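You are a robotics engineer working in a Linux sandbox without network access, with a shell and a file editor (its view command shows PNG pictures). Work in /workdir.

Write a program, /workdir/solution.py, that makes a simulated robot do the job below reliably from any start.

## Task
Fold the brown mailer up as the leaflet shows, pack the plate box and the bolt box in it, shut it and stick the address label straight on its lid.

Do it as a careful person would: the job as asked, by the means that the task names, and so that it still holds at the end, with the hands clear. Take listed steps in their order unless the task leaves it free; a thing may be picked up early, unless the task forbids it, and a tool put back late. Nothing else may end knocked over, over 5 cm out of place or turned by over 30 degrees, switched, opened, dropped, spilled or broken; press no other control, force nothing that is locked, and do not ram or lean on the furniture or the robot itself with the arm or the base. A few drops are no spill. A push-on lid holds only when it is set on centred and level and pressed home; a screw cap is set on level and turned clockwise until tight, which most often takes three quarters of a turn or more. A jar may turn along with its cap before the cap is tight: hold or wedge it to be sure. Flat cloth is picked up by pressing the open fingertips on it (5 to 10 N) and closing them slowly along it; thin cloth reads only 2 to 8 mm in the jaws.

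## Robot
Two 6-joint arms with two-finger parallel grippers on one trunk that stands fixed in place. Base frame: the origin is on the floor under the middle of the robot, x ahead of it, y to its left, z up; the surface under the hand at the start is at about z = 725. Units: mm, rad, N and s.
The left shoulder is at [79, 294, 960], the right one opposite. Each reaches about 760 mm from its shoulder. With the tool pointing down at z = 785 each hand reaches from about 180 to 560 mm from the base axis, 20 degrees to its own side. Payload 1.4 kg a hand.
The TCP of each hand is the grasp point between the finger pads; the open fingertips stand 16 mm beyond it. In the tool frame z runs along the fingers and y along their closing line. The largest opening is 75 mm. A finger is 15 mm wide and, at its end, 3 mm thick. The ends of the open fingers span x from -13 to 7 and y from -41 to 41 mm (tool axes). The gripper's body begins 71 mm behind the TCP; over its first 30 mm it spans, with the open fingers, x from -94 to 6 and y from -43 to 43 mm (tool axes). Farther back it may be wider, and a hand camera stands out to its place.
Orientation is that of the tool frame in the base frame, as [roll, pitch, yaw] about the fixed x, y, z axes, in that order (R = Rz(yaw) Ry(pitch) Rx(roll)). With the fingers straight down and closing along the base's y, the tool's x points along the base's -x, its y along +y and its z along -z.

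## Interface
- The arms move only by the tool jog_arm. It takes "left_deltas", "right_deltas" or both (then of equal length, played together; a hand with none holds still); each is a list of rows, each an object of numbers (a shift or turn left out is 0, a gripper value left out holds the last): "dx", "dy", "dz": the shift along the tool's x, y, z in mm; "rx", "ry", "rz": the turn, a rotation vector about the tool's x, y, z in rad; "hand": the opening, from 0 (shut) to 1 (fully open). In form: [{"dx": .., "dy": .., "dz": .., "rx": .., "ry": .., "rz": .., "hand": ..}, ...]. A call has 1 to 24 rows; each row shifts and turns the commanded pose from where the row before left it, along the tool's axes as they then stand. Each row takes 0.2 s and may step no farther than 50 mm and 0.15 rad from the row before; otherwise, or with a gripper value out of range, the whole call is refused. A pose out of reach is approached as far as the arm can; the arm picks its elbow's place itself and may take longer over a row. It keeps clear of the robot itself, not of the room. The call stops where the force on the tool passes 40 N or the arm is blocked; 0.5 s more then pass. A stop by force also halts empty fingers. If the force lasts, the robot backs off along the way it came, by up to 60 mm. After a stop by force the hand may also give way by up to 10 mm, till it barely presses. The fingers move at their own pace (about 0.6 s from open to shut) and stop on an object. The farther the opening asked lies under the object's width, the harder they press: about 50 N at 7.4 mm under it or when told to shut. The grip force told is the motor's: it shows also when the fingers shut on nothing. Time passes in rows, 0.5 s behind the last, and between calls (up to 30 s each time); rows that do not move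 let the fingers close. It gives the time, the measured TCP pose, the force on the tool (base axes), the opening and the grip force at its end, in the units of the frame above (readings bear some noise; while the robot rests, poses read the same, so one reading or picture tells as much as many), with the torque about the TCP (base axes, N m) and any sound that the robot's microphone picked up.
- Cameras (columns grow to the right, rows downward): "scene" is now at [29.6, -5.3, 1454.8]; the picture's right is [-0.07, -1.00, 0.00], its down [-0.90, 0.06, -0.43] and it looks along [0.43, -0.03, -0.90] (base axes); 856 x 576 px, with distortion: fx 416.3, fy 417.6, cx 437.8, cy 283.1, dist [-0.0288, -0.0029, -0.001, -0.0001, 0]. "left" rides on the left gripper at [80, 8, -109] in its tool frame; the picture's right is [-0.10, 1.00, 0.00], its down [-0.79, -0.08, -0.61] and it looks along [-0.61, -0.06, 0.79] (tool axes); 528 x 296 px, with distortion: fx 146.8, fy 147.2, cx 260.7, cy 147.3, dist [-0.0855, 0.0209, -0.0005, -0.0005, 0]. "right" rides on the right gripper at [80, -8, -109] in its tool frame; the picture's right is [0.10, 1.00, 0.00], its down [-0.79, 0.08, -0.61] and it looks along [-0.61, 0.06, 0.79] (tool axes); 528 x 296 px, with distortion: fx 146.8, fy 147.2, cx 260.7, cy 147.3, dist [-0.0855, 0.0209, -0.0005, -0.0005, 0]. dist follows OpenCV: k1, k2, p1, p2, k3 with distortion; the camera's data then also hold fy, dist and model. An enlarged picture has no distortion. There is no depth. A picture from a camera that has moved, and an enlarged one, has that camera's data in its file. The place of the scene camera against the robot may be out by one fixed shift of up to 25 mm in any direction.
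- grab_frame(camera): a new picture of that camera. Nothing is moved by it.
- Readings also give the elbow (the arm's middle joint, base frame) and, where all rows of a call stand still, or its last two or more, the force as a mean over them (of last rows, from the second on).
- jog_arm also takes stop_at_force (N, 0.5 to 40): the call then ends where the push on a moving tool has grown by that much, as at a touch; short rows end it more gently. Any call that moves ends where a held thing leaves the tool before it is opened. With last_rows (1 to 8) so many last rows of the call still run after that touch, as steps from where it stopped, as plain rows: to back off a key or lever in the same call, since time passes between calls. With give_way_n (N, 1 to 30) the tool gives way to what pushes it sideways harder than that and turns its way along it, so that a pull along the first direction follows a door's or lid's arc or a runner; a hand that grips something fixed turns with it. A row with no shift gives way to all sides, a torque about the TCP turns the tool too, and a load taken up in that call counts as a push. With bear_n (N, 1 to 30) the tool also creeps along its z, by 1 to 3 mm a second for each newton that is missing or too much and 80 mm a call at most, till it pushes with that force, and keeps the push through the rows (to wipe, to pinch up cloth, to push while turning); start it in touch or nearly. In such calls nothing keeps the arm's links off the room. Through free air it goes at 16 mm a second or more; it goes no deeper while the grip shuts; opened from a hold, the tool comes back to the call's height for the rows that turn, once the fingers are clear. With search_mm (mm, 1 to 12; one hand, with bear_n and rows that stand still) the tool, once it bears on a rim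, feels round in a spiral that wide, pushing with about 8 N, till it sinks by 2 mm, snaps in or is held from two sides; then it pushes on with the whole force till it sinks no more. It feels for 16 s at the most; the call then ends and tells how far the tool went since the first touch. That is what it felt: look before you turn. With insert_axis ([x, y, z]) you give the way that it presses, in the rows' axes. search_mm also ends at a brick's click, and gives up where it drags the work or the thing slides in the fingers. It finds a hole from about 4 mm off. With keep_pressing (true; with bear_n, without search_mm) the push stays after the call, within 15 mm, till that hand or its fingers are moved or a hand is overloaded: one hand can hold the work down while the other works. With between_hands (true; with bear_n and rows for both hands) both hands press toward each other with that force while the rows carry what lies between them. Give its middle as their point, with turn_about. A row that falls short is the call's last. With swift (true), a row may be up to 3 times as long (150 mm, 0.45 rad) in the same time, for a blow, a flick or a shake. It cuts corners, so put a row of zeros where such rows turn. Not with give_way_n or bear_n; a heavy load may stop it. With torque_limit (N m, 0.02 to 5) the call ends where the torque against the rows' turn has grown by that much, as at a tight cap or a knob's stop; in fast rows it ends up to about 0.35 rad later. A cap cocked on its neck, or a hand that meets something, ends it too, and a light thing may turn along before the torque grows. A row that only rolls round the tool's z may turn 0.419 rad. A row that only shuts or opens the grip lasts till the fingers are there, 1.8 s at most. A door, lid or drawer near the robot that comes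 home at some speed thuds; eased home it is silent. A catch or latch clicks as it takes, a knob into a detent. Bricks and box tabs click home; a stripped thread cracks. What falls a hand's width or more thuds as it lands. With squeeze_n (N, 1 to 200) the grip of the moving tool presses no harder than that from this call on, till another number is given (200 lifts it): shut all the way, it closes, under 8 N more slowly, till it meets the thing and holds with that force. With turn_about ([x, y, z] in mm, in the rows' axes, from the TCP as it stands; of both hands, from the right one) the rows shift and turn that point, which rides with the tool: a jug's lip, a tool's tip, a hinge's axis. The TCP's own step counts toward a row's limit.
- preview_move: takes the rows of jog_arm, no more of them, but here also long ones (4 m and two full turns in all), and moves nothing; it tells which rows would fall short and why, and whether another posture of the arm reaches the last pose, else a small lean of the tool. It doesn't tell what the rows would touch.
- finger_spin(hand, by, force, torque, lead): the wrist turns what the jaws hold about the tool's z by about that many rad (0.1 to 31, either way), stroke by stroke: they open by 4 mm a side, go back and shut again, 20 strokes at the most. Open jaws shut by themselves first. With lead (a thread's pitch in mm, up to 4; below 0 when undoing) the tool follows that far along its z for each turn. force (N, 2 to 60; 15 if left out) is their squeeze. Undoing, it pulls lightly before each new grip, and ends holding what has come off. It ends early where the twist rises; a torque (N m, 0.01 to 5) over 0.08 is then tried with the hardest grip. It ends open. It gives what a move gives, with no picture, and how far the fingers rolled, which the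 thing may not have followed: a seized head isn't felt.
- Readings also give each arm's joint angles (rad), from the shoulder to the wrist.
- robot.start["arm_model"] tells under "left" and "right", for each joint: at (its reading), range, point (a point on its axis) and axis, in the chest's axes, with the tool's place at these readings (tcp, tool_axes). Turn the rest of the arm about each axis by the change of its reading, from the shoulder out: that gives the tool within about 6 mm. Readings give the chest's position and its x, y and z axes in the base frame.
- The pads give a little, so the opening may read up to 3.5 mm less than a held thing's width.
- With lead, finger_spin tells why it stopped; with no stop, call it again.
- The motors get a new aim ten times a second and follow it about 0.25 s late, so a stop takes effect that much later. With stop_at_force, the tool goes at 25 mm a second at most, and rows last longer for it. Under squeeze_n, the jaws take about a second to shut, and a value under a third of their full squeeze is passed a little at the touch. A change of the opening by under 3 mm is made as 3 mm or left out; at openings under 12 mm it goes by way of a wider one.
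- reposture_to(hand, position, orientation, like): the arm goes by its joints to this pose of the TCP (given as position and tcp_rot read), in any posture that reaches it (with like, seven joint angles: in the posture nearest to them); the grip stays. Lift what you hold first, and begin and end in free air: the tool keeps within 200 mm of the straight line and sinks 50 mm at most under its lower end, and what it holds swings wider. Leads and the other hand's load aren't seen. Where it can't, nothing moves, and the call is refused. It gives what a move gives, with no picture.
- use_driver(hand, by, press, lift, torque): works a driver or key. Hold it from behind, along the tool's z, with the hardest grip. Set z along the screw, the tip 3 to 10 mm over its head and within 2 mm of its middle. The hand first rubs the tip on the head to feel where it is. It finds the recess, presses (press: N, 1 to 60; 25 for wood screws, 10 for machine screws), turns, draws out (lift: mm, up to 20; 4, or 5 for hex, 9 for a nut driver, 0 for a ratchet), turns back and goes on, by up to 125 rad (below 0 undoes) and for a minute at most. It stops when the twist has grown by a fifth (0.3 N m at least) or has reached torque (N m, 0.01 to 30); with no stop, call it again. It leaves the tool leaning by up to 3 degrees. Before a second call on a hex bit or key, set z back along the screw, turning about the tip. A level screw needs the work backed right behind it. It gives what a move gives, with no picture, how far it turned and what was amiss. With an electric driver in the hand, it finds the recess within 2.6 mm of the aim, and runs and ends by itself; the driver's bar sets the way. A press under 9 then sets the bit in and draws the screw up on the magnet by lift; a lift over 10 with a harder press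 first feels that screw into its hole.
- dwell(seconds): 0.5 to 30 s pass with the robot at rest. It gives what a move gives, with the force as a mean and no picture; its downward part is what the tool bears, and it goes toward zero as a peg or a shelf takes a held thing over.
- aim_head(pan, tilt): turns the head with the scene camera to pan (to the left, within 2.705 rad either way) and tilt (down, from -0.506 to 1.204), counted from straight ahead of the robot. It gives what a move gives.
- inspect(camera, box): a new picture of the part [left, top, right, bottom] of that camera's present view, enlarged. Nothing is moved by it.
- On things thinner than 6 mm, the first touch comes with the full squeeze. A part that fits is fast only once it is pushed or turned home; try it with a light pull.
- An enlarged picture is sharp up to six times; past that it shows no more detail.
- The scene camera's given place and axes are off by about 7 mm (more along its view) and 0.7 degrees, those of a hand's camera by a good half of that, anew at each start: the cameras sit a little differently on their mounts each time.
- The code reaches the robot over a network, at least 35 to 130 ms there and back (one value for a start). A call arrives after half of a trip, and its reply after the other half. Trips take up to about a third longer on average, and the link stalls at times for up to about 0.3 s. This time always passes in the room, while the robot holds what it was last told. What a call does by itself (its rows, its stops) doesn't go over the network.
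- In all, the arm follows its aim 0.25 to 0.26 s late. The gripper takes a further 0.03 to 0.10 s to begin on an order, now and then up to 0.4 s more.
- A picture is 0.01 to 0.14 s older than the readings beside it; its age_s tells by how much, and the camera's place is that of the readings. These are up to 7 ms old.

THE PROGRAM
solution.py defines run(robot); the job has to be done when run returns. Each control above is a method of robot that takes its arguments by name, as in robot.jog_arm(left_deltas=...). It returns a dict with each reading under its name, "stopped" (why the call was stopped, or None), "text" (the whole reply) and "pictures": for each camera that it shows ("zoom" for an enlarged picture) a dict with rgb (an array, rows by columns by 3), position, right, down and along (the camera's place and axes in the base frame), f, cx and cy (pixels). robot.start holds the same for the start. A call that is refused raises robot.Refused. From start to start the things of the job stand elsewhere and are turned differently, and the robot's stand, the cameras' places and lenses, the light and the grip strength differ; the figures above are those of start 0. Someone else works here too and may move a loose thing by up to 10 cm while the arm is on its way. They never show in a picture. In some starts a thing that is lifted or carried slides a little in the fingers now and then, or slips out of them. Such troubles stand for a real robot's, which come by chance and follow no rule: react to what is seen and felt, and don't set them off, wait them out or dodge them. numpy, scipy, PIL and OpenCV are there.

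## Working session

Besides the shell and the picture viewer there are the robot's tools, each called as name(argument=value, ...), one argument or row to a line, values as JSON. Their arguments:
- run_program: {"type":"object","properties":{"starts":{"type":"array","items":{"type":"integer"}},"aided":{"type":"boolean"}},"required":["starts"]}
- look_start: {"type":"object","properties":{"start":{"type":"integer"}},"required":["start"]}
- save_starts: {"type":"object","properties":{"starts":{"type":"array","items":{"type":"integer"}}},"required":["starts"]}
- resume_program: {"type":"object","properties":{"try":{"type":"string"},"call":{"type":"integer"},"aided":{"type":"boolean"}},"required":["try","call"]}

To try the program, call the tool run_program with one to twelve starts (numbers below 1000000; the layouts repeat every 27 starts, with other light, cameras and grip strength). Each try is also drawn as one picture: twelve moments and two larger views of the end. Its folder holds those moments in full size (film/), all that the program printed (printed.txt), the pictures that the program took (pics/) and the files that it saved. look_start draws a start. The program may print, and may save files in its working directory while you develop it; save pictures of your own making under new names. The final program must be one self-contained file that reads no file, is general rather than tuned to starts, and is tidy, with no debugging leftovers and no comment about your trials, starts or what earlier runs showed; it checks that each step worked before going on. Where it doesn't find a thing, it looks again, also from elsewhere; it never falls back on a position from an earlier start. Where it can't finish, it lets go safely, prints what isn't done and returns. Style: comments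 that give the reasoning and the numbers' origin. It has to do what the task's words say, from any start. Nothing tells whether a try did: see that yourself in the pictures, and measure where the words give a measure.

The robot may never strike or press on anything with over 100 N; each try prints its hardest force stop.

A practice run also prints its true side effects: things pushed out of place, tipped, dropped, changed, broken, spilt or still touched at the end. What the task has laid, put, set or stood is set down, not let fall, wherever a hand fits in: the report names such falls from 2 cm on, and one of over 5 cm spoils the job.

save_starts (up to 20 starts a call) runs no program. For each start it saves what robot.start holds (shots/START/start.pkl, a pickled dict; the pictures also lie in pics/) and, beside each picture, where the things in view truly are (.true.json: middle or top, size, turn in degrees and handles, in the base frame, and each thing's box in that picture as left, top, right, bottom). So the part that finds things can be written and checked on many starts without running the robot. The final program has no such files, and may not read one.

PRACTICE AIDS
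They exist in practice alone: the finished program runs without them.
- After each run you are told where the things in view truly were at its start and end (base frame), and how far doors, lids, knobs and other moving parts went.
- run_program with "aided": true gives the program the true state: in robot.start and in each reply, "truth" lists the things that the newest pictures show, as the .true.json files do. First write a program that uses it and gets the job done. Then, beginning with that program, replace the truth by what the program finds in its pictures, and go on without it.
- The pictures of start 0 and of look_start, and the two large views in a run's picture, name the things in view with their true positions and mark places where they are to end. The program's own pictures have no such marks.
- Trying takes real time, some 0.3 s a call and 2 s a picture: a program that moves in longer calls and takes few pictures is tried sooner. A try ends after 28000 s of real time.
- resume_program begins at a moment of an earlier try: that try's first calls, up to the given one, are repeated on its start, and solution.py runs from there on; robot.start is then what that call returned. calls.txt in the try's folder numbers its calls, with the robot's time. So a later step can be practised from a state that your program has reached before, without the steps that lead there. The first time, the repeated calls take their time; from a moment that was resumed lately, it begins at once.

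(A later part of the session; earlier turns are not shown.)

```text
truly, at the start (base frame, mm): brown mailer middle [375.0, 160.0, 726.0], turned -98.0 degrees; plate box middle [307.0, 452.0, 735.0], turned 3.0 degrees; brown mailer inside top [379.0, 160.0, 728.0], turned -98.0 degrees; bolt box middle [545.0, 425.0, 734.0], turned 74.0 degrees; address label middle [398.0, -221.0, 800.0], turned -76.0 degrees; brown mailer left front ear middle [303.0, 305.0, 726.0], turned to -0.0 degrees (shut 90.0, open 0.0); brown mailer right front ear middle [264.0, 43.0, 726.0], turned to -0.0 degrees (shut 90.0, open 0.0); brown mailer right wall top middle [349.0, -13.0, 726.0], turned to 0.0 degrees (shut 90.0, open 0.0); brown mailer right inner wall middle [344.0, -46.0, 726.0], turned to 0.0 degrees (shut 90.0, open 0.0); brown mailer right outer wall middle [354.0, 22.0, 726.0], turned to 0.0 degrees (shut 90.0, open 0.0); brown mailer left wall top middle [400.0, 333.0, 726.0], turned to 0.0 degrees (shut 90.0, open 0.0); brown mailer left outer wall middle [395.0, 299.0, 726.0], turned to 0.0 degrees (shut 90.0, open 0.0); brown mailer left inner wall middle [406.0, 367.0, 726.0], turned to 0.0 degrees (shut 90.0, open 0.0); brown mailer front wall middle [283.0, 174.0, 726.0], turned to 0.0 degrees (shut 90.0, open 0.0); brown mailer right back ear middle [446.0, 16.0, 726.0], turned to 0.0 degrees (shut 90.0, open 0.0); brown mailer left back ear middle [485.0, 278.0, 726.0], turned to 0.0 degrees (shut 90.0, open 0.0)
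truly, at the end (base frame, mm): brown mailer middle [490.0, 45.0, 726.0], turned -60.0 degrees; plate box middle [514.0, 74.0, 738.0], turned 121.0 degrees; bolt box middle [483.0, 22.0, 737.0], turned -60.0 degrees; address label middle [427.0, -186.0, 800.0], turned 108.0 degrees; label feeder middle [442.0, -210.0, 762.0], turned -76.0 degrees; brown mailer left wall top middle [438.0, 137.0, 790.0], turned to 88.5 degrees (shut 90.0, open 0.0); brown mailer left outer wall middle [437.0, 140.0, 758.0], turned to 89.6 degrees (shut 90.0, open 0.0); brown mailer left inner wall middle [440.0, 133.0, 759.0], turned to 90.9 degrees (shut 90.0, open 0.0); brown mailer left lid wing middle [442.0, 130.0, 764.0], turned to 89.1 degrees (shut 90.0, open 0.0); brown mailer left front ear middle [409.0, 120.0, 757.0], turned to 89.5 degrees (shut 90.0, open 0.0); brown mailer lid middle [491.0, 45.0, 787.0], turned to 91.0 degrees (shut 90.0, open 0.0); brown mailer right front ear middle [513.0, -63.0, 757.0], turned to 89.6 degrees (shut 90.0, open 0.0)
truly, parts that move: brown mailer left front ear turns from 90 (shut) to 0 (open) degrees: -0 at the start, -0.8 to 155.7 on the way, 89.5 at the end; brown mailer right front ear turns from 90 (shut) to 0 (open) degrees: -0 at the start, -1.1 to 150.6 on the way, 89.6 at the end; brown mailer right wall top turns from 90 (shut) to 0 (open) degrees: 0 at the start, -0.2 to 79.3 on the way, 75.1 at the end; brown mailer right inner wall turns from 90 (shut) to 0 (open) degrees: 0 at the start, 0 to 130.5 on the way, 104.1 at the end; brown mailer right outer wall turns from 90 (shut) to 0 (open) degrees: 0 at the start, -0.1 to 90.5 on the way, 89.8 at the end; brown mailer left wall top turns from 90 (shut) to 0 (open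) degrees: 0 at the start, -0.1 to 91.8 on the way, 88.5 at the end; brown mailer left outer wall turns from 90 (shut) to 0 (open) degrees: 0 at the start, -0.1 to 93 on the way, 89.6 at the end; brown mailer left inner wall turns from 90 (shut) to 0 (open) degrees: 0 at the start, 0 to 122.3 on the way, 90.9 at the end

start 46: the program ran to its end; ended at 1208 s after 666 calls; force stops 1, the hardest at 42 N; side effects: kit box right side is still touched; kit box left side is still touched; kit box left inner is still touched; kit box right roll is still touched; picture: runs/128_start46/film.png
truly, at the start (base frame, mm): brown mailer middle [404.0, -72.0, 726.0], turned -84.0 degrees; plate box middle [614.0, 245.0, 735.0], turned 79.0 degrees; brown mailer inside top [408.0, -72.0, 728.0], turned -84.0 degrees; bolt box middle [399.0, 259.0, 734.0], turned 28.0 degrees; address label middle [604.0, -408.0, 800.0], turned -93.0 degrees; brown mailer right front ear middle [327.0, -213.0, 726.0], turned to -0.0 degrees (shut 90.0, open 0.0); brown mailer left front ear middle [299.0, 50.0, 726.0], turned to -0.0 degrees (shut 90.0, open 0.0); brown mailer left wall top middle [386.0, 102.0, 726.0], turned to 0.0 degrees (shut 90.0, open 0.0); brown mailer left inner wall middle [383.0, 136.0, 726.0], turned to 0.0 degrees (shut 90.0, open 0.0); brown mailer right outer wall middle [419.0, -211.0, 726.0], turned to 0.0 degrees (shut 90.0, open 0.0); brown mailer left outer wall middle [390.0, 67.0, 726.0], turned to 0.0 degrees (shut 90.0, open 0.0); brown mailer front wall middle [312.0, -82.0, 726.0], turned to 0.0 degrees (shut 90.0, open 0.0); brown mailer right wall top middle [422.0, -246.0, 726.0], turned to 0.0 degrees (shut 90.0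, open 0.0); brown mailer right inner wall middle [426.0, -280.0, 726.0], turned to 0.0 degrees (shut 90.0, open 0.0); brown mailer right back ear middle [509.0, -194.0, 726.0], turned to 0.0 degrees (shut 90.0, open 0.0); brown mailer left back ear middle [482.0, 69.0, 726.0], turned to 0.0 degrees (shut 90.0, open 0.0)
truly, at the end (base frame, mm): brown mailer middle [393.0, 187.0, 864.0], turned -90.0 degrees; plate box middle [614.0, 245.0, 735.0], turned 79.0 degrees; brown mailer inside top [397.0, 187.0, 864.0], turned -90.0 degrees; bolt box middle [399.0, 259.0, 734.0], turned 28.0 degrees; address label middle [604.0, -408.0, 800.0], turned -93.0 degrees; brown mailer left outer wall middle [407.0, 294.0, 897.0], turned to 89.6 degrees (shut 90.0, open 0.0); brown mailer left inner wall middle [407.0, 288.0, 898.0], turned to 91.9 degrees (shut 90.0, open 0.0); brown mailer left back ear middle [438.0, 292.0, 882.0], turned to 89.5 degrees (shut 90.0, open 0.0); brown mailer right back ear middle [437.0, 82.0, 873.0], turned to 89.5 degrees (shut 90.0, open 0.0); brown mailer left wall top middle [420.0, 290.0, 926.0], turned to 88.5 degrees (shut 90.0, open 0.0); brown mailer right wall top middle [420.0, 80.0, 917.0], turned to 76.7 degrees (shut 90.0, open 0.0); brown mailer left front ear middle [375.0, 291.0, 911.0], turned to 89.5 degrees (shut 90.0, open 0.0); brown mailer right inner wall middle [407.0, 85.0, 890.0], turned to 102.5 degrees (shut 90.0, open 0.0); brown mailer right outer wall middle [406.0, 78.0, 888.0], turned to 89.6 degrees (shut 90.0, open 0.0); brown mailer right lid wing middle [504.0, 63.0, 943.0], turned to 1.2 degrees (shut 90.0, open 0.0); brown mailer right front ear middle [375.0, 80.0, 902.0], turned to 89.5 degrees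 (shut 90.0, open 0.0)
truly, parts that move: brown mailer right front ear turns from 90 (shut) to 0 (open) degrees: -0 at the start, -7.1 to 157.1 on the way, 89.5 at the end; brown mailer left front ear turns from 90 (shut) to 0 (open) degrees: -0 at the start, -0.9 to 155.5 on the way, 89.5 at the end; brown mailer left wall top turns from 90 (shut) to 0 (open) degrees: 0 at the start, -1 to 93.9 on the way, 88.5 at the end; brown mailer left inner wall turns from 90 (shut) to 0 (open) degrees: 0 at the start, 0 to 121.8 on the way, 91.9 at the end; brown mailer right outer wall turns from 90 (shut) to 0 (open) degrees: 0 at the start, -0.1 to 90.5 on the way, 89.6 at the end; brown mailer left outer wall turns from 90 (shut) to 0 (open) degrees: 0 at the start, 0 to 93.1 on the way, 89.6 at the end; brown mailer front wall turns from 90 (shut) to 0 (open) degrees: 0 at the start, 0 to 134.5 on the way, 87.8 at the end; brown mailer right wall top turns from 90 (shut) to 0 (open) degrees: 0 at the start, -0.1 to 81.2 on the way, 76.7 at the end

start 47: the program ran to its end; ended at 1333 s after 696 calls; force stops 1, the hardest at 40 N; side effects: kit bolts on the floor; kit bolts was dropped, not set down; picture: runs/128_start47/film.png
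truly, at the start (base frame, mm): brown mailer middle [346.0, -32.0, 726.0], turned -90.0 degrees; plate box middle [402.0, 413.0, 735.0], turned 27.0 degrees; brown mailer inside top [350.0, -32.0, 728.0], turned -90.0 degrees; bolt box middle [605.0, 191.0, 734.0], turned 32.0 degrees; address label middle [278.0, -415.0, 800.0], turned -101.0 degrees; brown mailer right outer wall middle [346.0, -172.0, 726.0], turned to 0.0 degrees (shut 90.0, open 0.0); brown mailer front wall middle [253.0, -32.0, 726.0], turned to 0.0 degrees (shut 90.0, open 0.0); brown mailer right front ear middle [254.0, -164.0, 726.0], turned to -0.0 degrees (shut 90.0, open 0.0); brown mailer right wall top middle [345.0, -207.0, 726.0], turned to 0.0 degrees (shut 90.0, open 0.0); brown mailer back wall middle [439.0, -33.0, 726.0], turned to -0.0 degrees (shut 90.0, open 0.0); brown mailer right back ear middle [437.0, -165.0, 726.0], turned to 0.0 degrees (shut 90.0, open 0.0); brown mailer left inner wall middle [346.0, 177.0, 726.0], turned to 0.0 degrees (shut 90.0, open 0.0); brown mailer left wall top middle [346.0, 143.0, 726.0], turned to 0.0 degrees (shut 90.0, open 0.0); brown mailer right inner wall middle [345.0, -241.0, 726.0], turned to 0.0 degrees (shut 90.0, open 0.0); brown mailer left outer wall middle [346.0, 108.0, 726.0], turned to 0.0 degrees (shut 90.0, open 0.0); brown mailer left front ear middle [254.0, 100.0, 726.0], turned to -0.0 degrees (shut 90.0, open 0.0)
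truly, at the end (base frame, mm): brown mailer middle [411.0, -3.0, 726.0], turned -74.0 degrees; plate box middle [442.0, 18.0, 738.0], turned -75.0 degrees; brown mailer inside top [415.0, -2.0, 728.0], turned -74.0 degrees; bolt box middle [301.0, 1115.0, 9.0], turned -42.0 degrees; address label middle [278.0, -415.0, 800.0], turned -101.0 degrees; brown mailer left lid wing middle [432.0, 128.0, 851.0], turned to 15.0 degrees (shut 90.0, open 0.0); brown mailer lid middle [471.0, 15.0, 849.0], turned to -1.5 degrees (shut 90.0, open 0.0); brown mailer tuck flap middle [473.0, 15.0, 937.0], turned to 0.0 degrees (shut 90.0, open 0.0); brown mailer left wall top middle [382.0, 98.0, 790.0], turned to 89.2 degrees (shut 90.0, open 0.0); brown mailer left outer wall middle [381.0, 102.0, 758.0], turned to 89.6 degrees (shut 90.0, open 0.0); brown mailer left inner wall middle [383.0, 95.0, 759.0], turned to 90.1 degrees (shut 90.0, open 0.0); brown mailer back wall middle [470.0, 14.0, 758.0], turned to 90.3 degrees (shut 90.0, open 0.0); brown mailer left front ear middle [349.0, 89.0, 757.0], turned to 89.5 degrees (shut 90.0, open 0.0); label feeder middle [322.0, -423.0, 762.0], turned -101.0 degrees; brown mailer front wall middle [352.0, -20.0, 758.0], turned to 89.4 degrees (shut 90.0, open 0.0); brown mailer right lid wing middle [503.0, -101.0, 850.0], turned to 4.8 degrees (shut 90.0, open 0.0)
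truly, parts that move: brown mailer right outer wall turns from 90 (shut) to 0 (open) degrees: 0 at the start, -0.1 to 90.5 on the way, 89.6 at the end; brown mailer front wall turns from 90 (shut) to 0 (open) degrees: 0 at the start, 0 to 134.3 on the way, 89.4 at the end; brown mailer right front ear turns from 90 (shut) to 0 (open) degrees: -0 at the start, -2.8 to 155.9 on the way, 89.5 at the end; brown mailer right wall top turns from 90 (shut) to 0 (open) degrees: 0 at the start, -0.1 to 94 on the way, 92.2 at the end; brown mailer back wall turns from 90 (shut) to 0 (open) degrees: -0 at the start, -0 to 91.2 on the way, 90.3 at the end; brown mailer right back ear turns from 90 (shut) to 0 (open) degrees: 0 at the start, -4.3 to 158 on the way, 89.5 at the end; brown mailer left inner wall turns from 90 (shut) to 0 (open) degrees: 0 at the start, 0 to 126.3 on the way, 90.1 at the end; brown mailer left wall top turns from 90 (shut) to 0 (open) degrees: 0 at the start, 0 to 90.9 on the way, 89.2 at the end

start 53: the program ran to its end; ended at 2357 s after 1238 calls; force stops 1, the hardest at 40 N; side effects: none; picture: runs/128_start53/film.png
truly, at the start (base frame, mm): brown mailer middle [352.0, 109.0, 726.0], turned -55.0 degrees; plate box middle [269.0, 583.0, 735.0], turned 71.0 degrees; brown mailer inside top [355.0, 111.0, 728.0], turned -55.0 degrees; bolt box middle [511.0, 440.0, 734.0], turned -35.0 degrees; address label middle [458.0, -201.0, 800.0], turned -88.0 degrees; brown mailer front wall middle [276.0, 56.0, 726.0], turned to 0.0 degrees (shut 90.0, open 0.0); brown mailer left front ear middle [201.0, 164.0, 726.0], turned to -0.0 degrees (shut 90.0, open 0.0); brown mailer right front ear middle [354.0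, -52.0, 726.0], turned to -0.0 degrees (shut 90.0, open 0.0); brown mailer left lid wing middle [434.0, 315.0, 726.0], turned to 0.0 degrees (shut 90.0, open 0.0); brown mailer left back ear middle [351.0, 270.0, 726.0], turned to 0.0 degrees (shut 90.0, open 0.0); brown mailer left inner wall middle [231.0, 280.0, 726.0], turned to 0.0 degrees (shut 90.0, open 0.0); brown mailer left outer wall middle [271.0, 223.0, 726.0], turned to 0.0 degrees (shut 90.0, open 0.0); brown mailer right outer wall middle [433.0, -5.0, 726.0], turned to 0.0 degrees (shut 90.0, open 0.0); brown mailer left wall top middle [251.0, 252.0, 726.0], turned to 0.0 degrees (shut 90.0, open 0.0); brown mailer back wall middle [428.0, 163.0, 726.0], turned to -0.0 degrees (shut 90.0, open 0.0); brown mailer right wall top middle [453.0, -34.0, 726.0], turned to 0.0 degrees (shut 90.0, open 0.0)
truly, at the end (base frame, mm): brown mailer middle [463.0, 120.0, 726.0], turned -67.0 degrees; address label middle [463.0, 117.0, 789.0], turned -69.0 degrees; brown mailer left wall top middle [422.0, 217.0, 790.0], turned to 84.2 degrees (shut 90.0, open 0.0); brown mailer left outer wall middle [421.0, 220.0, 758.0], turned to 89.6 degrees (shut 90.0, open 0.0); brown mailer left front ear middle [390.0, 204.0, 757.0], turned to 89.5 degrees (shut 90.0, open 0.0); brown mailer left lid wing middle [425.0, 210.0, 764.0], turned to 89.1 degrees (shut 90.0, open 0.0); brown mailer left inner wall middle [423.0, 214.0, 759.0], turned to 95.1 degrees (shut 90.0, open 0.0); label feeder middle [504.0, -200.0, 762.0], turned -88.0 degrees; brown mailer lid middle [463.0, 120.0, 787.0], turned to 91.0 degrees (shut 90.0, open 0.0); brown mailer front wall middle [406.0, 96.0, 758.0], turned to 89.2 degrees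 (shut 90.0, open 0.0); brown mailer tuck flap middle [408.0, 97.0, 757.0], turned to 88.6 degrees (shut 90.0, open 0.0); brown mailer back wall middle [519.0, 144.0, 758.0], turned to 91.2 degrees (shut 90.0, open 0.0)
truly, parts that move: brown mailer front wall turns from 90 (shut) to 0 (open) degrees: 0 at the start, 0 to 133.5 on the way, 89.2 at the end; brown mailer left front ear turns from 90 (shut) to 0 (open) degrees: -0 at the start, -0.5 to 151.9 on the way, 89.5 at the end; brown mailer right front ear turns from 90 (shut) to 0 (open) degrees: -0 at the start, -0.5 to 162.3 on the way, 89.5 at the end; brown mailer left lid wing turns from 90 (shut) to 0 (open) degrees: 0 at the start, 0 to 144.7 on the way, 89.1 at the end; brown mailer left back ear turns from 90 (shut) to 0 (open) degrees: 0 at the start, -5.4 to 157.8 on the way, 89.6 at the end; brown mailer left inner wall turns from 90 (shut) to 0 (open) degrees: 0 at the start, 0 to 122 on the way, 95.1 at the end; brown mailer left outer wall turns from 90 (shut) to 0 (open) degrees: 0 at the start, -0.1 to 93.1 on the way, 89.6 at the end; brown mailer right outer wall turns from 90 (shut) to 0 (open) degrees: 0 at the start, -0.1 to 90.5 on the way, 89.6 at the end
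```

```bash
cd /workdir; cat S; for s in 2 13 28 41 46 47 6 21 25 35 36 53; do echo "--- $s"; grep -E "RETRY|BLOCKED|CRASH|END|done:" runs/128_start$s/log.txt | cut -c1-150 | sed 's/the commanded pose.*//; s/^ *//' | tr '\n' ';' | cut -c1-1500; echo; done
```

```text
#!/usr/bin/env python3
# ./S 107 : short summary of all runs with that number
import sys,glob,re
for d in sorted(glob.glob(f'/workdir/runs/{sys.argv[1]}_*'),key=lambda d:int(d.split('start')[-1])):
    try: L=open(d+'/log.txt').read().split('\n')
    except Exception: print(d,'no log'); continue
    out=[]; step=''
    for l in L:
        l=re.sub(r' +',' ',l.replace('. ',' ').replace('.]',']')).strip()
        if l.startswith('=='):
            step=' '.join(l.split()[1:6])
            if 'RETRY' in l: out.append('R:'+l[3:-6])
        elif 'BLOCKED' in l: out.append(f'B@{step.split(" ")[0]}:'+l.split(': ',1)[-1][:60] if ': ' in l else l)
        elif l.startswith(('CRASH','END')): out.append(l[:150])
        elif l.startswith('SNAP') and ('done' in l or 'crash' in l): out.append(re.sub(r'[LR](be|fe|inner|outer|top)=(8[4-9]|9[0-6]) ','',l)[:260])
        elif re.search('thud|crack|fell',l): out.append(l[:80])
    print(d.split('/')[-1],'|',' ; '.join(out))
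--- 2
BLOCKED the right side wall is not locked: the finger is held back;== 1172s right side wall locked RETRY;BLOCKED the right side wall is not locked: the finger is held back;== 1216s right side wall locked RETRY;BLOCKED the right side wall is not locked: the finger is held back;== 1261s right side wall locked RETRY;BLOCKED the right side wall is not locked: the finger is held back;== 1304s right side wall locked RETRY;BLOCKED the right side wall is not locked: the finger is held back;CRASH GiveUp('the right side wall is not locked') run:2921 persist:2602 <lambda>:2920 fold_side:2673 ensure:2586;END real 1705s cpu 176s sim 1348s calls 630;

--- 13
BLOCKED the left side wall is not locked: stopped in row 3 (left hand): the arm was blocked; ;== 1450s left side wall locked RETRY;BLOCKED the left side wall is not locked: stopped in row 3 (left hand): the arm was blocked; ;== 1569s left side wall locked RETRY;BLOCKED the left side wall is not locked: stopped in row 3 (left hand): the arm was blocked; ;== 1723s left side wall locked RETRY;BLOCKED the left side wall is not locked: stopped in row 3 (left hand): the arm was blocked; ;== 1841s left side wall locked RETRY;BLOCKED the left side wall is not locked: stopped in row 3 (left hand): the arm was blocked; ;CRASH GiveUp('the left side wall is not locked') run:2921 persist:2602 <lambda>:2920 fold_side:2673 ensure:2586;END real 2291s cpu 188s sim 1957s calls 1029;

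--- 28
== 950s front wall has sunk RETRY;== 973s front wall has sunk RETRY;== 995s front wall has sunk RETRY;CRASH GiveUp('the front wall has sunk') run:2921 persist:2602 <lambda>:2920 fold_side:2673 ensure:2589 attempt:2668 ensure:2586;END real 1228s cpu 146s sim 1018s calls 472;

--- 41
BLOCKED the back wall does not stand: the mailer is not where it was;== 733s back wall stand RETRY;BLOCKED arrange: the mailer is not where it was;BLOCKED arrange: the mailer is not where it was;BLOCKED arrange: the mailer is not where it was;BLOCKED arrange: the mailer is not where it was;BLOCKED the back wall does not stand: the mailer is not where it was;== 1213s back wall stand RETRY;BLOCKED arrange: the mailer is not where it was;BLOCKED the left side wall is not locked: stopped in row 3 (left hand): the arm was blocked; ;== 1632s left side wall locked RETRY;BLOCKED the right side wall is not locked: stopped in row 3 (right hand): the arm was blocked; ;BLOCKED the label is not on the lid: left hand out of reach, approached as far as the arm can: row 23;== 2558s label on the lid RETRY;BLOCKED the label is not on the lid: right hand out of reach, approached as far as the arm can: row 4;== 2606s label on the lid RETRY;BLOCKED the label is not on the lid: right hand out of reach, approached as far as the arm can: row 4;== 2653s label on the lid RETRY;BLOCKED the label is not on the lid: right hand out of reach, approached as far as the arm can: row 3;== 2698s label on the lid RETRY;BLOCKED the label is not on the lid: right hand out of reach, approached as far as the arm can: row 4;CRASH GiveUp('the label is not on the lid') run:2921 persist:2602 label:2695 ensure:2586;END real 3260s cpu 347s sim 2744s calls 1430;

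--- 46
BLOCKED the left side wall is not locked: stopped in row 3 (left hand): the arm was blocked; ;== 838s left side wall locked RETRY;BLOCKED the right side wall is not locked: right hand out of reach, approached as far as the arm can: row 1;BLOCKED recover: stopped in row 2 (right hand): the arm was blocked; ;BLOCKED recover: right hand out of reach, approached as far as the arm can: row 6;BLOCKED recover: stopped in row 16 (left hand): the force on the tool passed its limit at 42 N (the readings are from after the stop); the commande;CRASH GiveUp('an arm is stuck') run:2921 persist:2602 <lambda>:2920 fold_side:2673 ensure:2595 recover:2558;END real 1619s cpu 130s sim 1208s calls 666;

--- 47
BLOCKED the bolt box is not packed: left hand out of reach, approached as far as the arm can: row 24;== 1294s bolt box packed RETRY;CRASH GiveUp('the bolt box is not to be seen') run:2921 persist:2602 pack_boxes:2678 ensure:2589 <lambda>:2678 pack:2320 pick:2252 survey:2181;END real 1666s cpu 166s sim 1332s calls 696;

--- 6
BLOCKED the left side does not come off the table: there is no room;== 789s left side come off the RETRY;SNAP 24 2427s done: Lfe=90 Linner=90 Louter=90 Ltop=90 Lwing=89 Rfe=90 Rinner=87 Router=90 Rtop=92 Rwing=89 front=89 lid=91 tuck=89 | [444.0, 32.0, 72;END real 3013s cpu 314s sim 2427s calls 1202;

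--- 21
SNAP 24 1711s done: Lfe=90 Linner=90 Louter=90 Ltop=89 Lwing=89 Rfe=90 Rtop=90 back=91 front=89 lid=91 tuck=89 | [437.0, 71.0, 726.0] yaw -72 tilt 0 |;END real 2220s cpu 186s sim 1711s calls 865;

--- 25
BLOCKED the left side wall is not locked: stopped in row 1 (left hand): the arm was blocked; ;== 902s left side wall locked RETRY;SNAP 26 1741s done: Lfe=90 Linner=94 Louter=90 Ltop=86 Lwing=89 Rfe=90 Rinner=89 Router=90 Rtop=91 Rwing=89 front=89 tuck=89 | [438.0, 7.0, 726.0] yaw;END real 2269s cpu 194s sim 1741s calls 870;

--- 35
SNAP 25 1955s done: Lfe=90 Linner=90 Louter=90 Ltop=89 Lwing=89 Rtop=89 back=91 front=89 lid=91 tuck=89 | [455.0, 143.0, 726.0] yaw -63 tilt 0 | addre;END real 2528s cpu 221s sim 1955s calls 974;

--- 36
== 678s front wall stand RETRY;BLOCKED the left side wall is not locked: stopped in row 3 (left hand): the arm was blocked; ;== 1577s left side wall locked RETRY;BLOCKED the left side wall is not locked: stopped in row 2 (left hand): the arm was blocked; ;== 1779s left side wall locked RETRY;BLOCKED the left side wall is not locked: stopped in row 2 (left hand): the arm was blocked; ;== 1912s left side wall locked RETRY;BLOCKED the left side wall is not locked: stopped in row 2 (left hand): the arm was blocked; ;== 2081s left side wall locked RETRY;BLOCKED the left side wall is not locked: stopped in row 2 (left hand): the arm was blocked; ;SNAP 30 3135s done: Lfe=90 Linner=89 Louter=90 Ltop=90 Lwing=89 Rfe=90 Rinner=90 Router=90 Rtop=90 Rwing=89 front=89 lid=91 tuck=89 | [415.0, 46.0, 72;END real 4040s cpu 292s sim 3135s calls 1762;

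--- 53
BLOCKED the right side wall is not locked: stopped in row 2 (right hand): the arm was blocked; ;== 1358s right side wall locked RETRY;BLOCKED the right side wall is not locked: stopped in row 3 (right hand): the arm was blocked; ;== 1488s right side wall locked RETRY;BLOCKED the right side wall is not locked: stopped in row 3 (right hand): the arm was blocked; ;== 1653s right side wall locked RETRY;BLOCKED the right side wall is not locked: stopped in row 3 (right hand): the arm was blocked; ;SNAP 26 2356s done: Lfe=90 Linner=95 Louter=90 Ltop=84 Lwing=89 back=91 front=89 lid=91 tuck=89 | [463.0, 120.0, 726.0] yaw -67 tilt 0 | addre [ 3. -1;END real 3187s cpu 270s sim 2356s calls 1238;
```

```bash
cd /workdir; ls; ls runs | tail -15; wc -l src/*.py; cat tmp/latch.py | head -40
```

```text
L
S
V
__pycache__
build.sh
core.py
dev.py
devlayer.py
dry.py
dryall.sh
drysum.py
exp.py
last.sh
lay.py
maps.py
old
pics
prysum.py
runs
shots
solution.py
src
start0
sub.py
t1.py
t10.py
t11.py
t12.py
t13.py
t14.py
t15.py
t16.py
t17.py
t18.py
t19.py
t2.py
t20.py
t21.py
t22.py
t23.py
t24.py
t3.py
t4.py
t5.py
t6.py
t7.py
t8.py
t9.py
tmp
vis.py
whole.py
wholex.py
why.py
126_start6
126_start7
127_start2
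128_start13
128_start2
128_start21
128_start25
128_start28
128_start35
128_start36
128_start41
128_start46
128_start47
128_start53
128_start6
   280 src/a_base.py
   108 src/b_mailer.py
   183 src/c_rig.py
   319 src/d_see.py
   136 src/e_things.py
    52 src/f_label.py
   245 src/g_moves.py
   241 src/m_job.py
   288 src/n_place.py
   283 src/o_fold.py
   213 src/p_pack.py
    58 src/q_shut.py
   129 src/r_label.py
   167 src/s_steps.py
    14 src/z_run.py
  2716 total
import re,glob,sys
for n in sys.argv[1:]:
  for f in sorted(glob.glob(f'runs/{n}_start*/verbose.txt'),key=lambda s:int(s.split('start')[1].split('/')[0])):
    cur={}; out=[]; h=None
    for l in open(f):
        if l.startswith('==') :
            if out: print(f.split('/')[1][4:],h,' '.join(out)[:900]); out=[]
            if 'side roll' in l: h=l.split()[2][0]
        if '|' in l and 'true/seen' not in l:
            for m in re.finditer(r' (\w+)=(-?\d+)',l.split('|')[1]): cur[m[1]]=m[2]
        if 'latch_side' in l:
            m=re.search(rf' {h} e\[([^]]*)\] F\[([^]]*)\] w(\d+)/(\d+)',l); H=h.upper()
            if m: out.append(f"[F{m[2].split()[2]} w{m[3]} t{cur.get(H+'top')}/{cur.get(H+'inner')}]")
        elif 'heard' in l and 'click' in l: out.append('CLICK'+('+STOP' if 'stopped' in l else ''))
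        elif 'stopped' in l and out and 'BLOCKED' not in l: out.append('STOP')
    if out: print(f.split('/')[1][4:],h,' '.join(out)[:900])
```

```bash
cd /workdir; cat src/c_rig.py
```

```text
# ---------------------------------------------------------------- moving the hands

class Rig:
    """Both arms. The robot takes relative rows only, so the commanded poses are kept here."""

    def __init__(self, robot):
        self.robot, self.reading = robot, robot.start
        chest = np.array(robot.start["chest position"], float)
        self.arms = {h: Arm(robot.start["arm_model"][h], chest) for h in HANDS}
        self.commanded = {h: self.read(h) for h in HANDS}
        self.mounts = {h: (robot.start["pictures"][h]["position"] - self.read(h)[0]) @ self.read(h)[1] for h in HANDS}
        self.aims = {h: self.here(h) for h in HANDS}
        self.clicks, self.adrift = 0, set()

    def read(self, hand):
        return (np.array(self.reading[hand + "_position"], float),
                Rotation.from_euler("xyz", self.reading[hand + "_tcp_rot"]).as_matrix())

    def pose(self, hand):
        return self.arms[hand].true(*self.read(hand))

    def camera_error(self, hand, read, errors=None):
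        """The rigid motion (R, t) from where the hand's camera is said to be to where it is."""
        arm = self.arms[hand]
        errors = arm.errors if errors is None else errors
        p, R = arm.true(*read, errors)
        Q = R @ turn(np.radians(errors[12:])) @ read[1].T
        return Q, p + R @ (self.mounts[hand] + errors[9:12]) - Q @ (read[0] + read[1] @ self.mounts[hand])

    def tip(self, hand, at=TIP):
        p, R = self.pose(hand)
        return p + R @ at

    def here(self, hand, at=TIP):
        return Aim(self.tip(hand, at), self.pose(hand)[1], at=at)

    def force(self, hand):
        """The force on the tool."""
        return np.array(self.reading[hand + "_ft_force"], float)

    def opening(self, hand):
        return self.reading[hand + "_gripper_width"]

    def squeeze(self, hand):
        return self.reading[hand + "_gripper_force"]

    def call(self, control, **arguments):
        try:
            self.reading = getattr(self.robot, control)(**arguments)
        except self.robot.Refused as reason:
            self.aims = {h: self.here(h) for h in HANDS}
            raise Blocked(reason) from None
        self.clicks += self.reading["text"].count("click")

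    def rows(self, goals, step, swing):
        """Cuts the way through `goals` ({hand: (position, attitude, opening)}) into rows.
        Each comes with the commanded poses that it leads to."""
        now, rows = dict(self.commanded), []
        for goal in goals:
            start = dict(now)
            turns = {h: rotvec(start[h][1].T @ goal[h][1]) for h in goal}
            count = int(np.ceil(max(1, *(max(np.linalg.norm(goal[h][0] - start[h][0]) / step,
                                             np.linalg.norm(turns[h]) / swing) - 1e-6 for h in goal))))
            for share in np.arange(1, count + 1) / count:
                row = {}
                for h, (end, _, opening) in goal.items():
                    p, R = start[h][0] + (end - start[h][0]) * share, start[h][1] @ turn(turns[h] * share)
                    delta = np.r_[now[h][1].T @ (p - now[h][0]), rotvec(now[h][1].T @ R)]
                    row[h] = dict(zip(("dx", "dy", "dz", "rx", "ry", "rz"), map(float, delta)))
                    if opening is not None:
                        row[h]["hand"] = float(np.clip(opening / OPEN, 0, 1))
                    now[h] = p, R
                rows.append((row, dict(now)))
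        return rows

    def send(self, goals, step, swing, batch=24, **options):
        """Plays `goals`. If it is stopped, it gives the reason and the goals (for both hands) that are left."""
        rows = self.rows(goals, step, swing)
        for first in range(0, len(rows), batch):
            part = rows[first:first + batch]
            self.call("jog_arm", **{h + "_deltas": [row[h] for row, _ in part] for h in part[0][0]}, **options)
            reason = self.reading["stopped"] or "".join(re.findall(r"\w+ hand out of reach.*?row \d+", self.reading["text"])[:1])
            if reason:
                # A stop changes the commands of both hands, and so does a row that falls short.
                self.reckon()
                return reason, [{h: (*poses[h], OPEN * row[h]["hand"] if "hand" in row.get(h, ()) else None) for h in HANDS}
                                for row, poses in rows[first + int(re.search(r"row (\d+)", reason)[1]) - 1:]]
            self.commanded = part[-1][1]
        return None, []

    def go(self, paths, step=30.0, swing=0.13, **options):
        """Plays {hand: aim or list of aims} together, `step` mm and `swing` rad a row at the most."""
        paths = {h: path if isinstance(path, list) else [path] for h, path in paths.items()}
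        aims = [{h: path[min(i, len(path) - 1)] for h, path in paths.items()} for i in range(max(map(len, paths.values())))]
        goals, left = [{h: (*self.arms[h].command(a), a.opening) for h, a in both.items()} for both in aims], np.inf
        while True:
            reason, goals = self.send(goals, step, swing, **options)
            if not reason:
                return self.aims.update(aims[-1])
            # A pressing finger that slips on the card can jolt the force reading past its limit, and card may spring
            # out from between the fingers. Neither is a reason to give up, unless the move gets no farther.
            hand = re.search(r"(left|right) hand", reason)[1]
            pressing = any(a.force.any() for a in [self.aims[hand], *paths.get(hand, ())])
            go_on = len(goals) < left - 1 and ("held thing" in reason or pressing and "reach" not in reason)
            # A stop takes the load off both arms; the one that held the card down gets it back first.
            for h in HANDS:
                if self.aims[h].force[2] < -10 and (go_on or h != hand):
                    self.send([{h: (*goals[0][h][:2], None)}], 10, swing)
            if not go_on:
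                self.aims = {h: self.here(h) for h in HANDS}
                raise Blocked(reason)
            step, left = min(step, 12), len(goals)

    def reckon(self):
        """Works out the hands' commands, roughly: the load that is read stems from how far each joint trails
        them. A newton of noise makes 6 mm, so several readings are taken."""
        loads = []
        for seconds in [1.5] + [0.5] * 9:
            self.wait(seconds)
            loads.append([(self.force(hand), self.reading[hand + "_wrist_torque"]) for hand in HANDS])
        for hand, (force, torque) in zip(HANDS, np.mean(loads, 0)):
            arm, (p, R) = self.arms[hand], self.read(hand)
            q = arm.solve(p, R, False)[0]
            p0, R0, pts, axs = arm.chain(q)
            torques = np.cross(axs, p0 - pts) @ force / 1000 + axs @ torque
            p1, R1 = arm.chain(q - torques / arm.STIFFNESS / 1.06)[:2]
            self.commanded[hand] = p + p1 - p0, R1 @ R0.T @ R
        self.adrift = set(HANDS)

    def reset(self, hand):
        """Gives a hand in free air its present pose as its command, which is then known exactly again."""
        pose = self.read(hand)
        self.call("reposture_to", hand=hand, position=self.reading[hand + "_position"],
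                  orientation=self.reading[hand + "_tcp_rot"], like=self.reading[hand + "_joint angles"])
        self.commanded[hand] = pose
        self.adrift.discard(hand)

    def settle(self, hand, aim):
        """Goes to an aim in free air and makes up for sag and friction. Gives a function that does so for
        other aims nearby."""
        shift, spin = np.zeros(3), np.zeros(3)
        mend = lambda a: Aim(a.point + shift, turn(spin) @ a.R, a.opening, a.force, a.at)
        for _ in range(4):
            self.go({hand: mend(aim)}, step=15)
            miss, twist = aim.point - self.tip(hand, aim.at), rotvec(aim.R @ self.pose(hand)[1].T)
            if np.linalg.norm(miss) < 1.2 and np.linalg.norm(twist) < 0.012:
                break
            shift, spin = np.clip(shift + 0.8 * miss, -15, 15), np.clip(spin + 0.8 * twist, -0.08, 0.08)
        return mend

    def wait(self, seconds):
        self.call("dwell", seconds=seconds)

    def touch(self, hand, aim):
        """Lowers the tool point from where it is onto the surface at `aim`; gives the height read there."""
        self.go({hand: [aim.moved(12 * UP), aim.moved(-2 * UP), aim.moved(-4 * UP, force=-3 * UP)]}, step=7)
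        return self.tip(hand, aim.at)[2]

    def press(self, hand, aim, force):
        """Stands the hand on `aim` with a downward force. The arm is stiff that way, so the full force is
        fed forward from the pose read in a light touch, not from the pose aimed at."""
        self.go({hand: [aim.moved(6 * UP), aim, aim.moved(0, force=-9 * UP)]}, step=8)
        self.go({hand: self.here(hand, aim.at).moved(0, aim.opening, -force * UP)}, step=6)

    def balls(self, hand, aim=None, opening=None):
        aim = aim or self.aims[hand]
        return arm_balls(self.arms[hand], aim.tcp, aim.R, self.opening(hand) if opening is None else opening)

    def margin(self, hand, p, R):
        """How far poses are from the arm's limits (rad). The robot refuses poses with any part of the
        hand within 170 mm of the trunk's middle plane; 100 mm from there count as one radian."""
        balls = hand_balls(OPEN)
        ahead = (p[..., None, 0] + R[..., 0, :] @ balls[:, :3].T - balls[:, 3]).min(-1)
        return np.minimum(self.arms[hand].solve(p, R)[1], (ahead - 160) / 100)

    def glide(self, hand, start, end):
        """Waypoints from one aim to another with all joints turning evenly, which keeps off their limits."""
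        arm = self.arms[hand]
        a, b = arm.solve(start.tcp, start.R)[0], arm.solve(end.tcp, end.R)[0]
        poses = [arm.place(q) for q in np.linspace(a, b, int(max(np.abs(b - a).max() / 0.1, np.linalg.norm(end.tcp - start.tcp) / 25)) + 2)[1:-1]]
        return [Aim(p + R @ TIP, R, end.opening) for p, R in poses] + [end]
```

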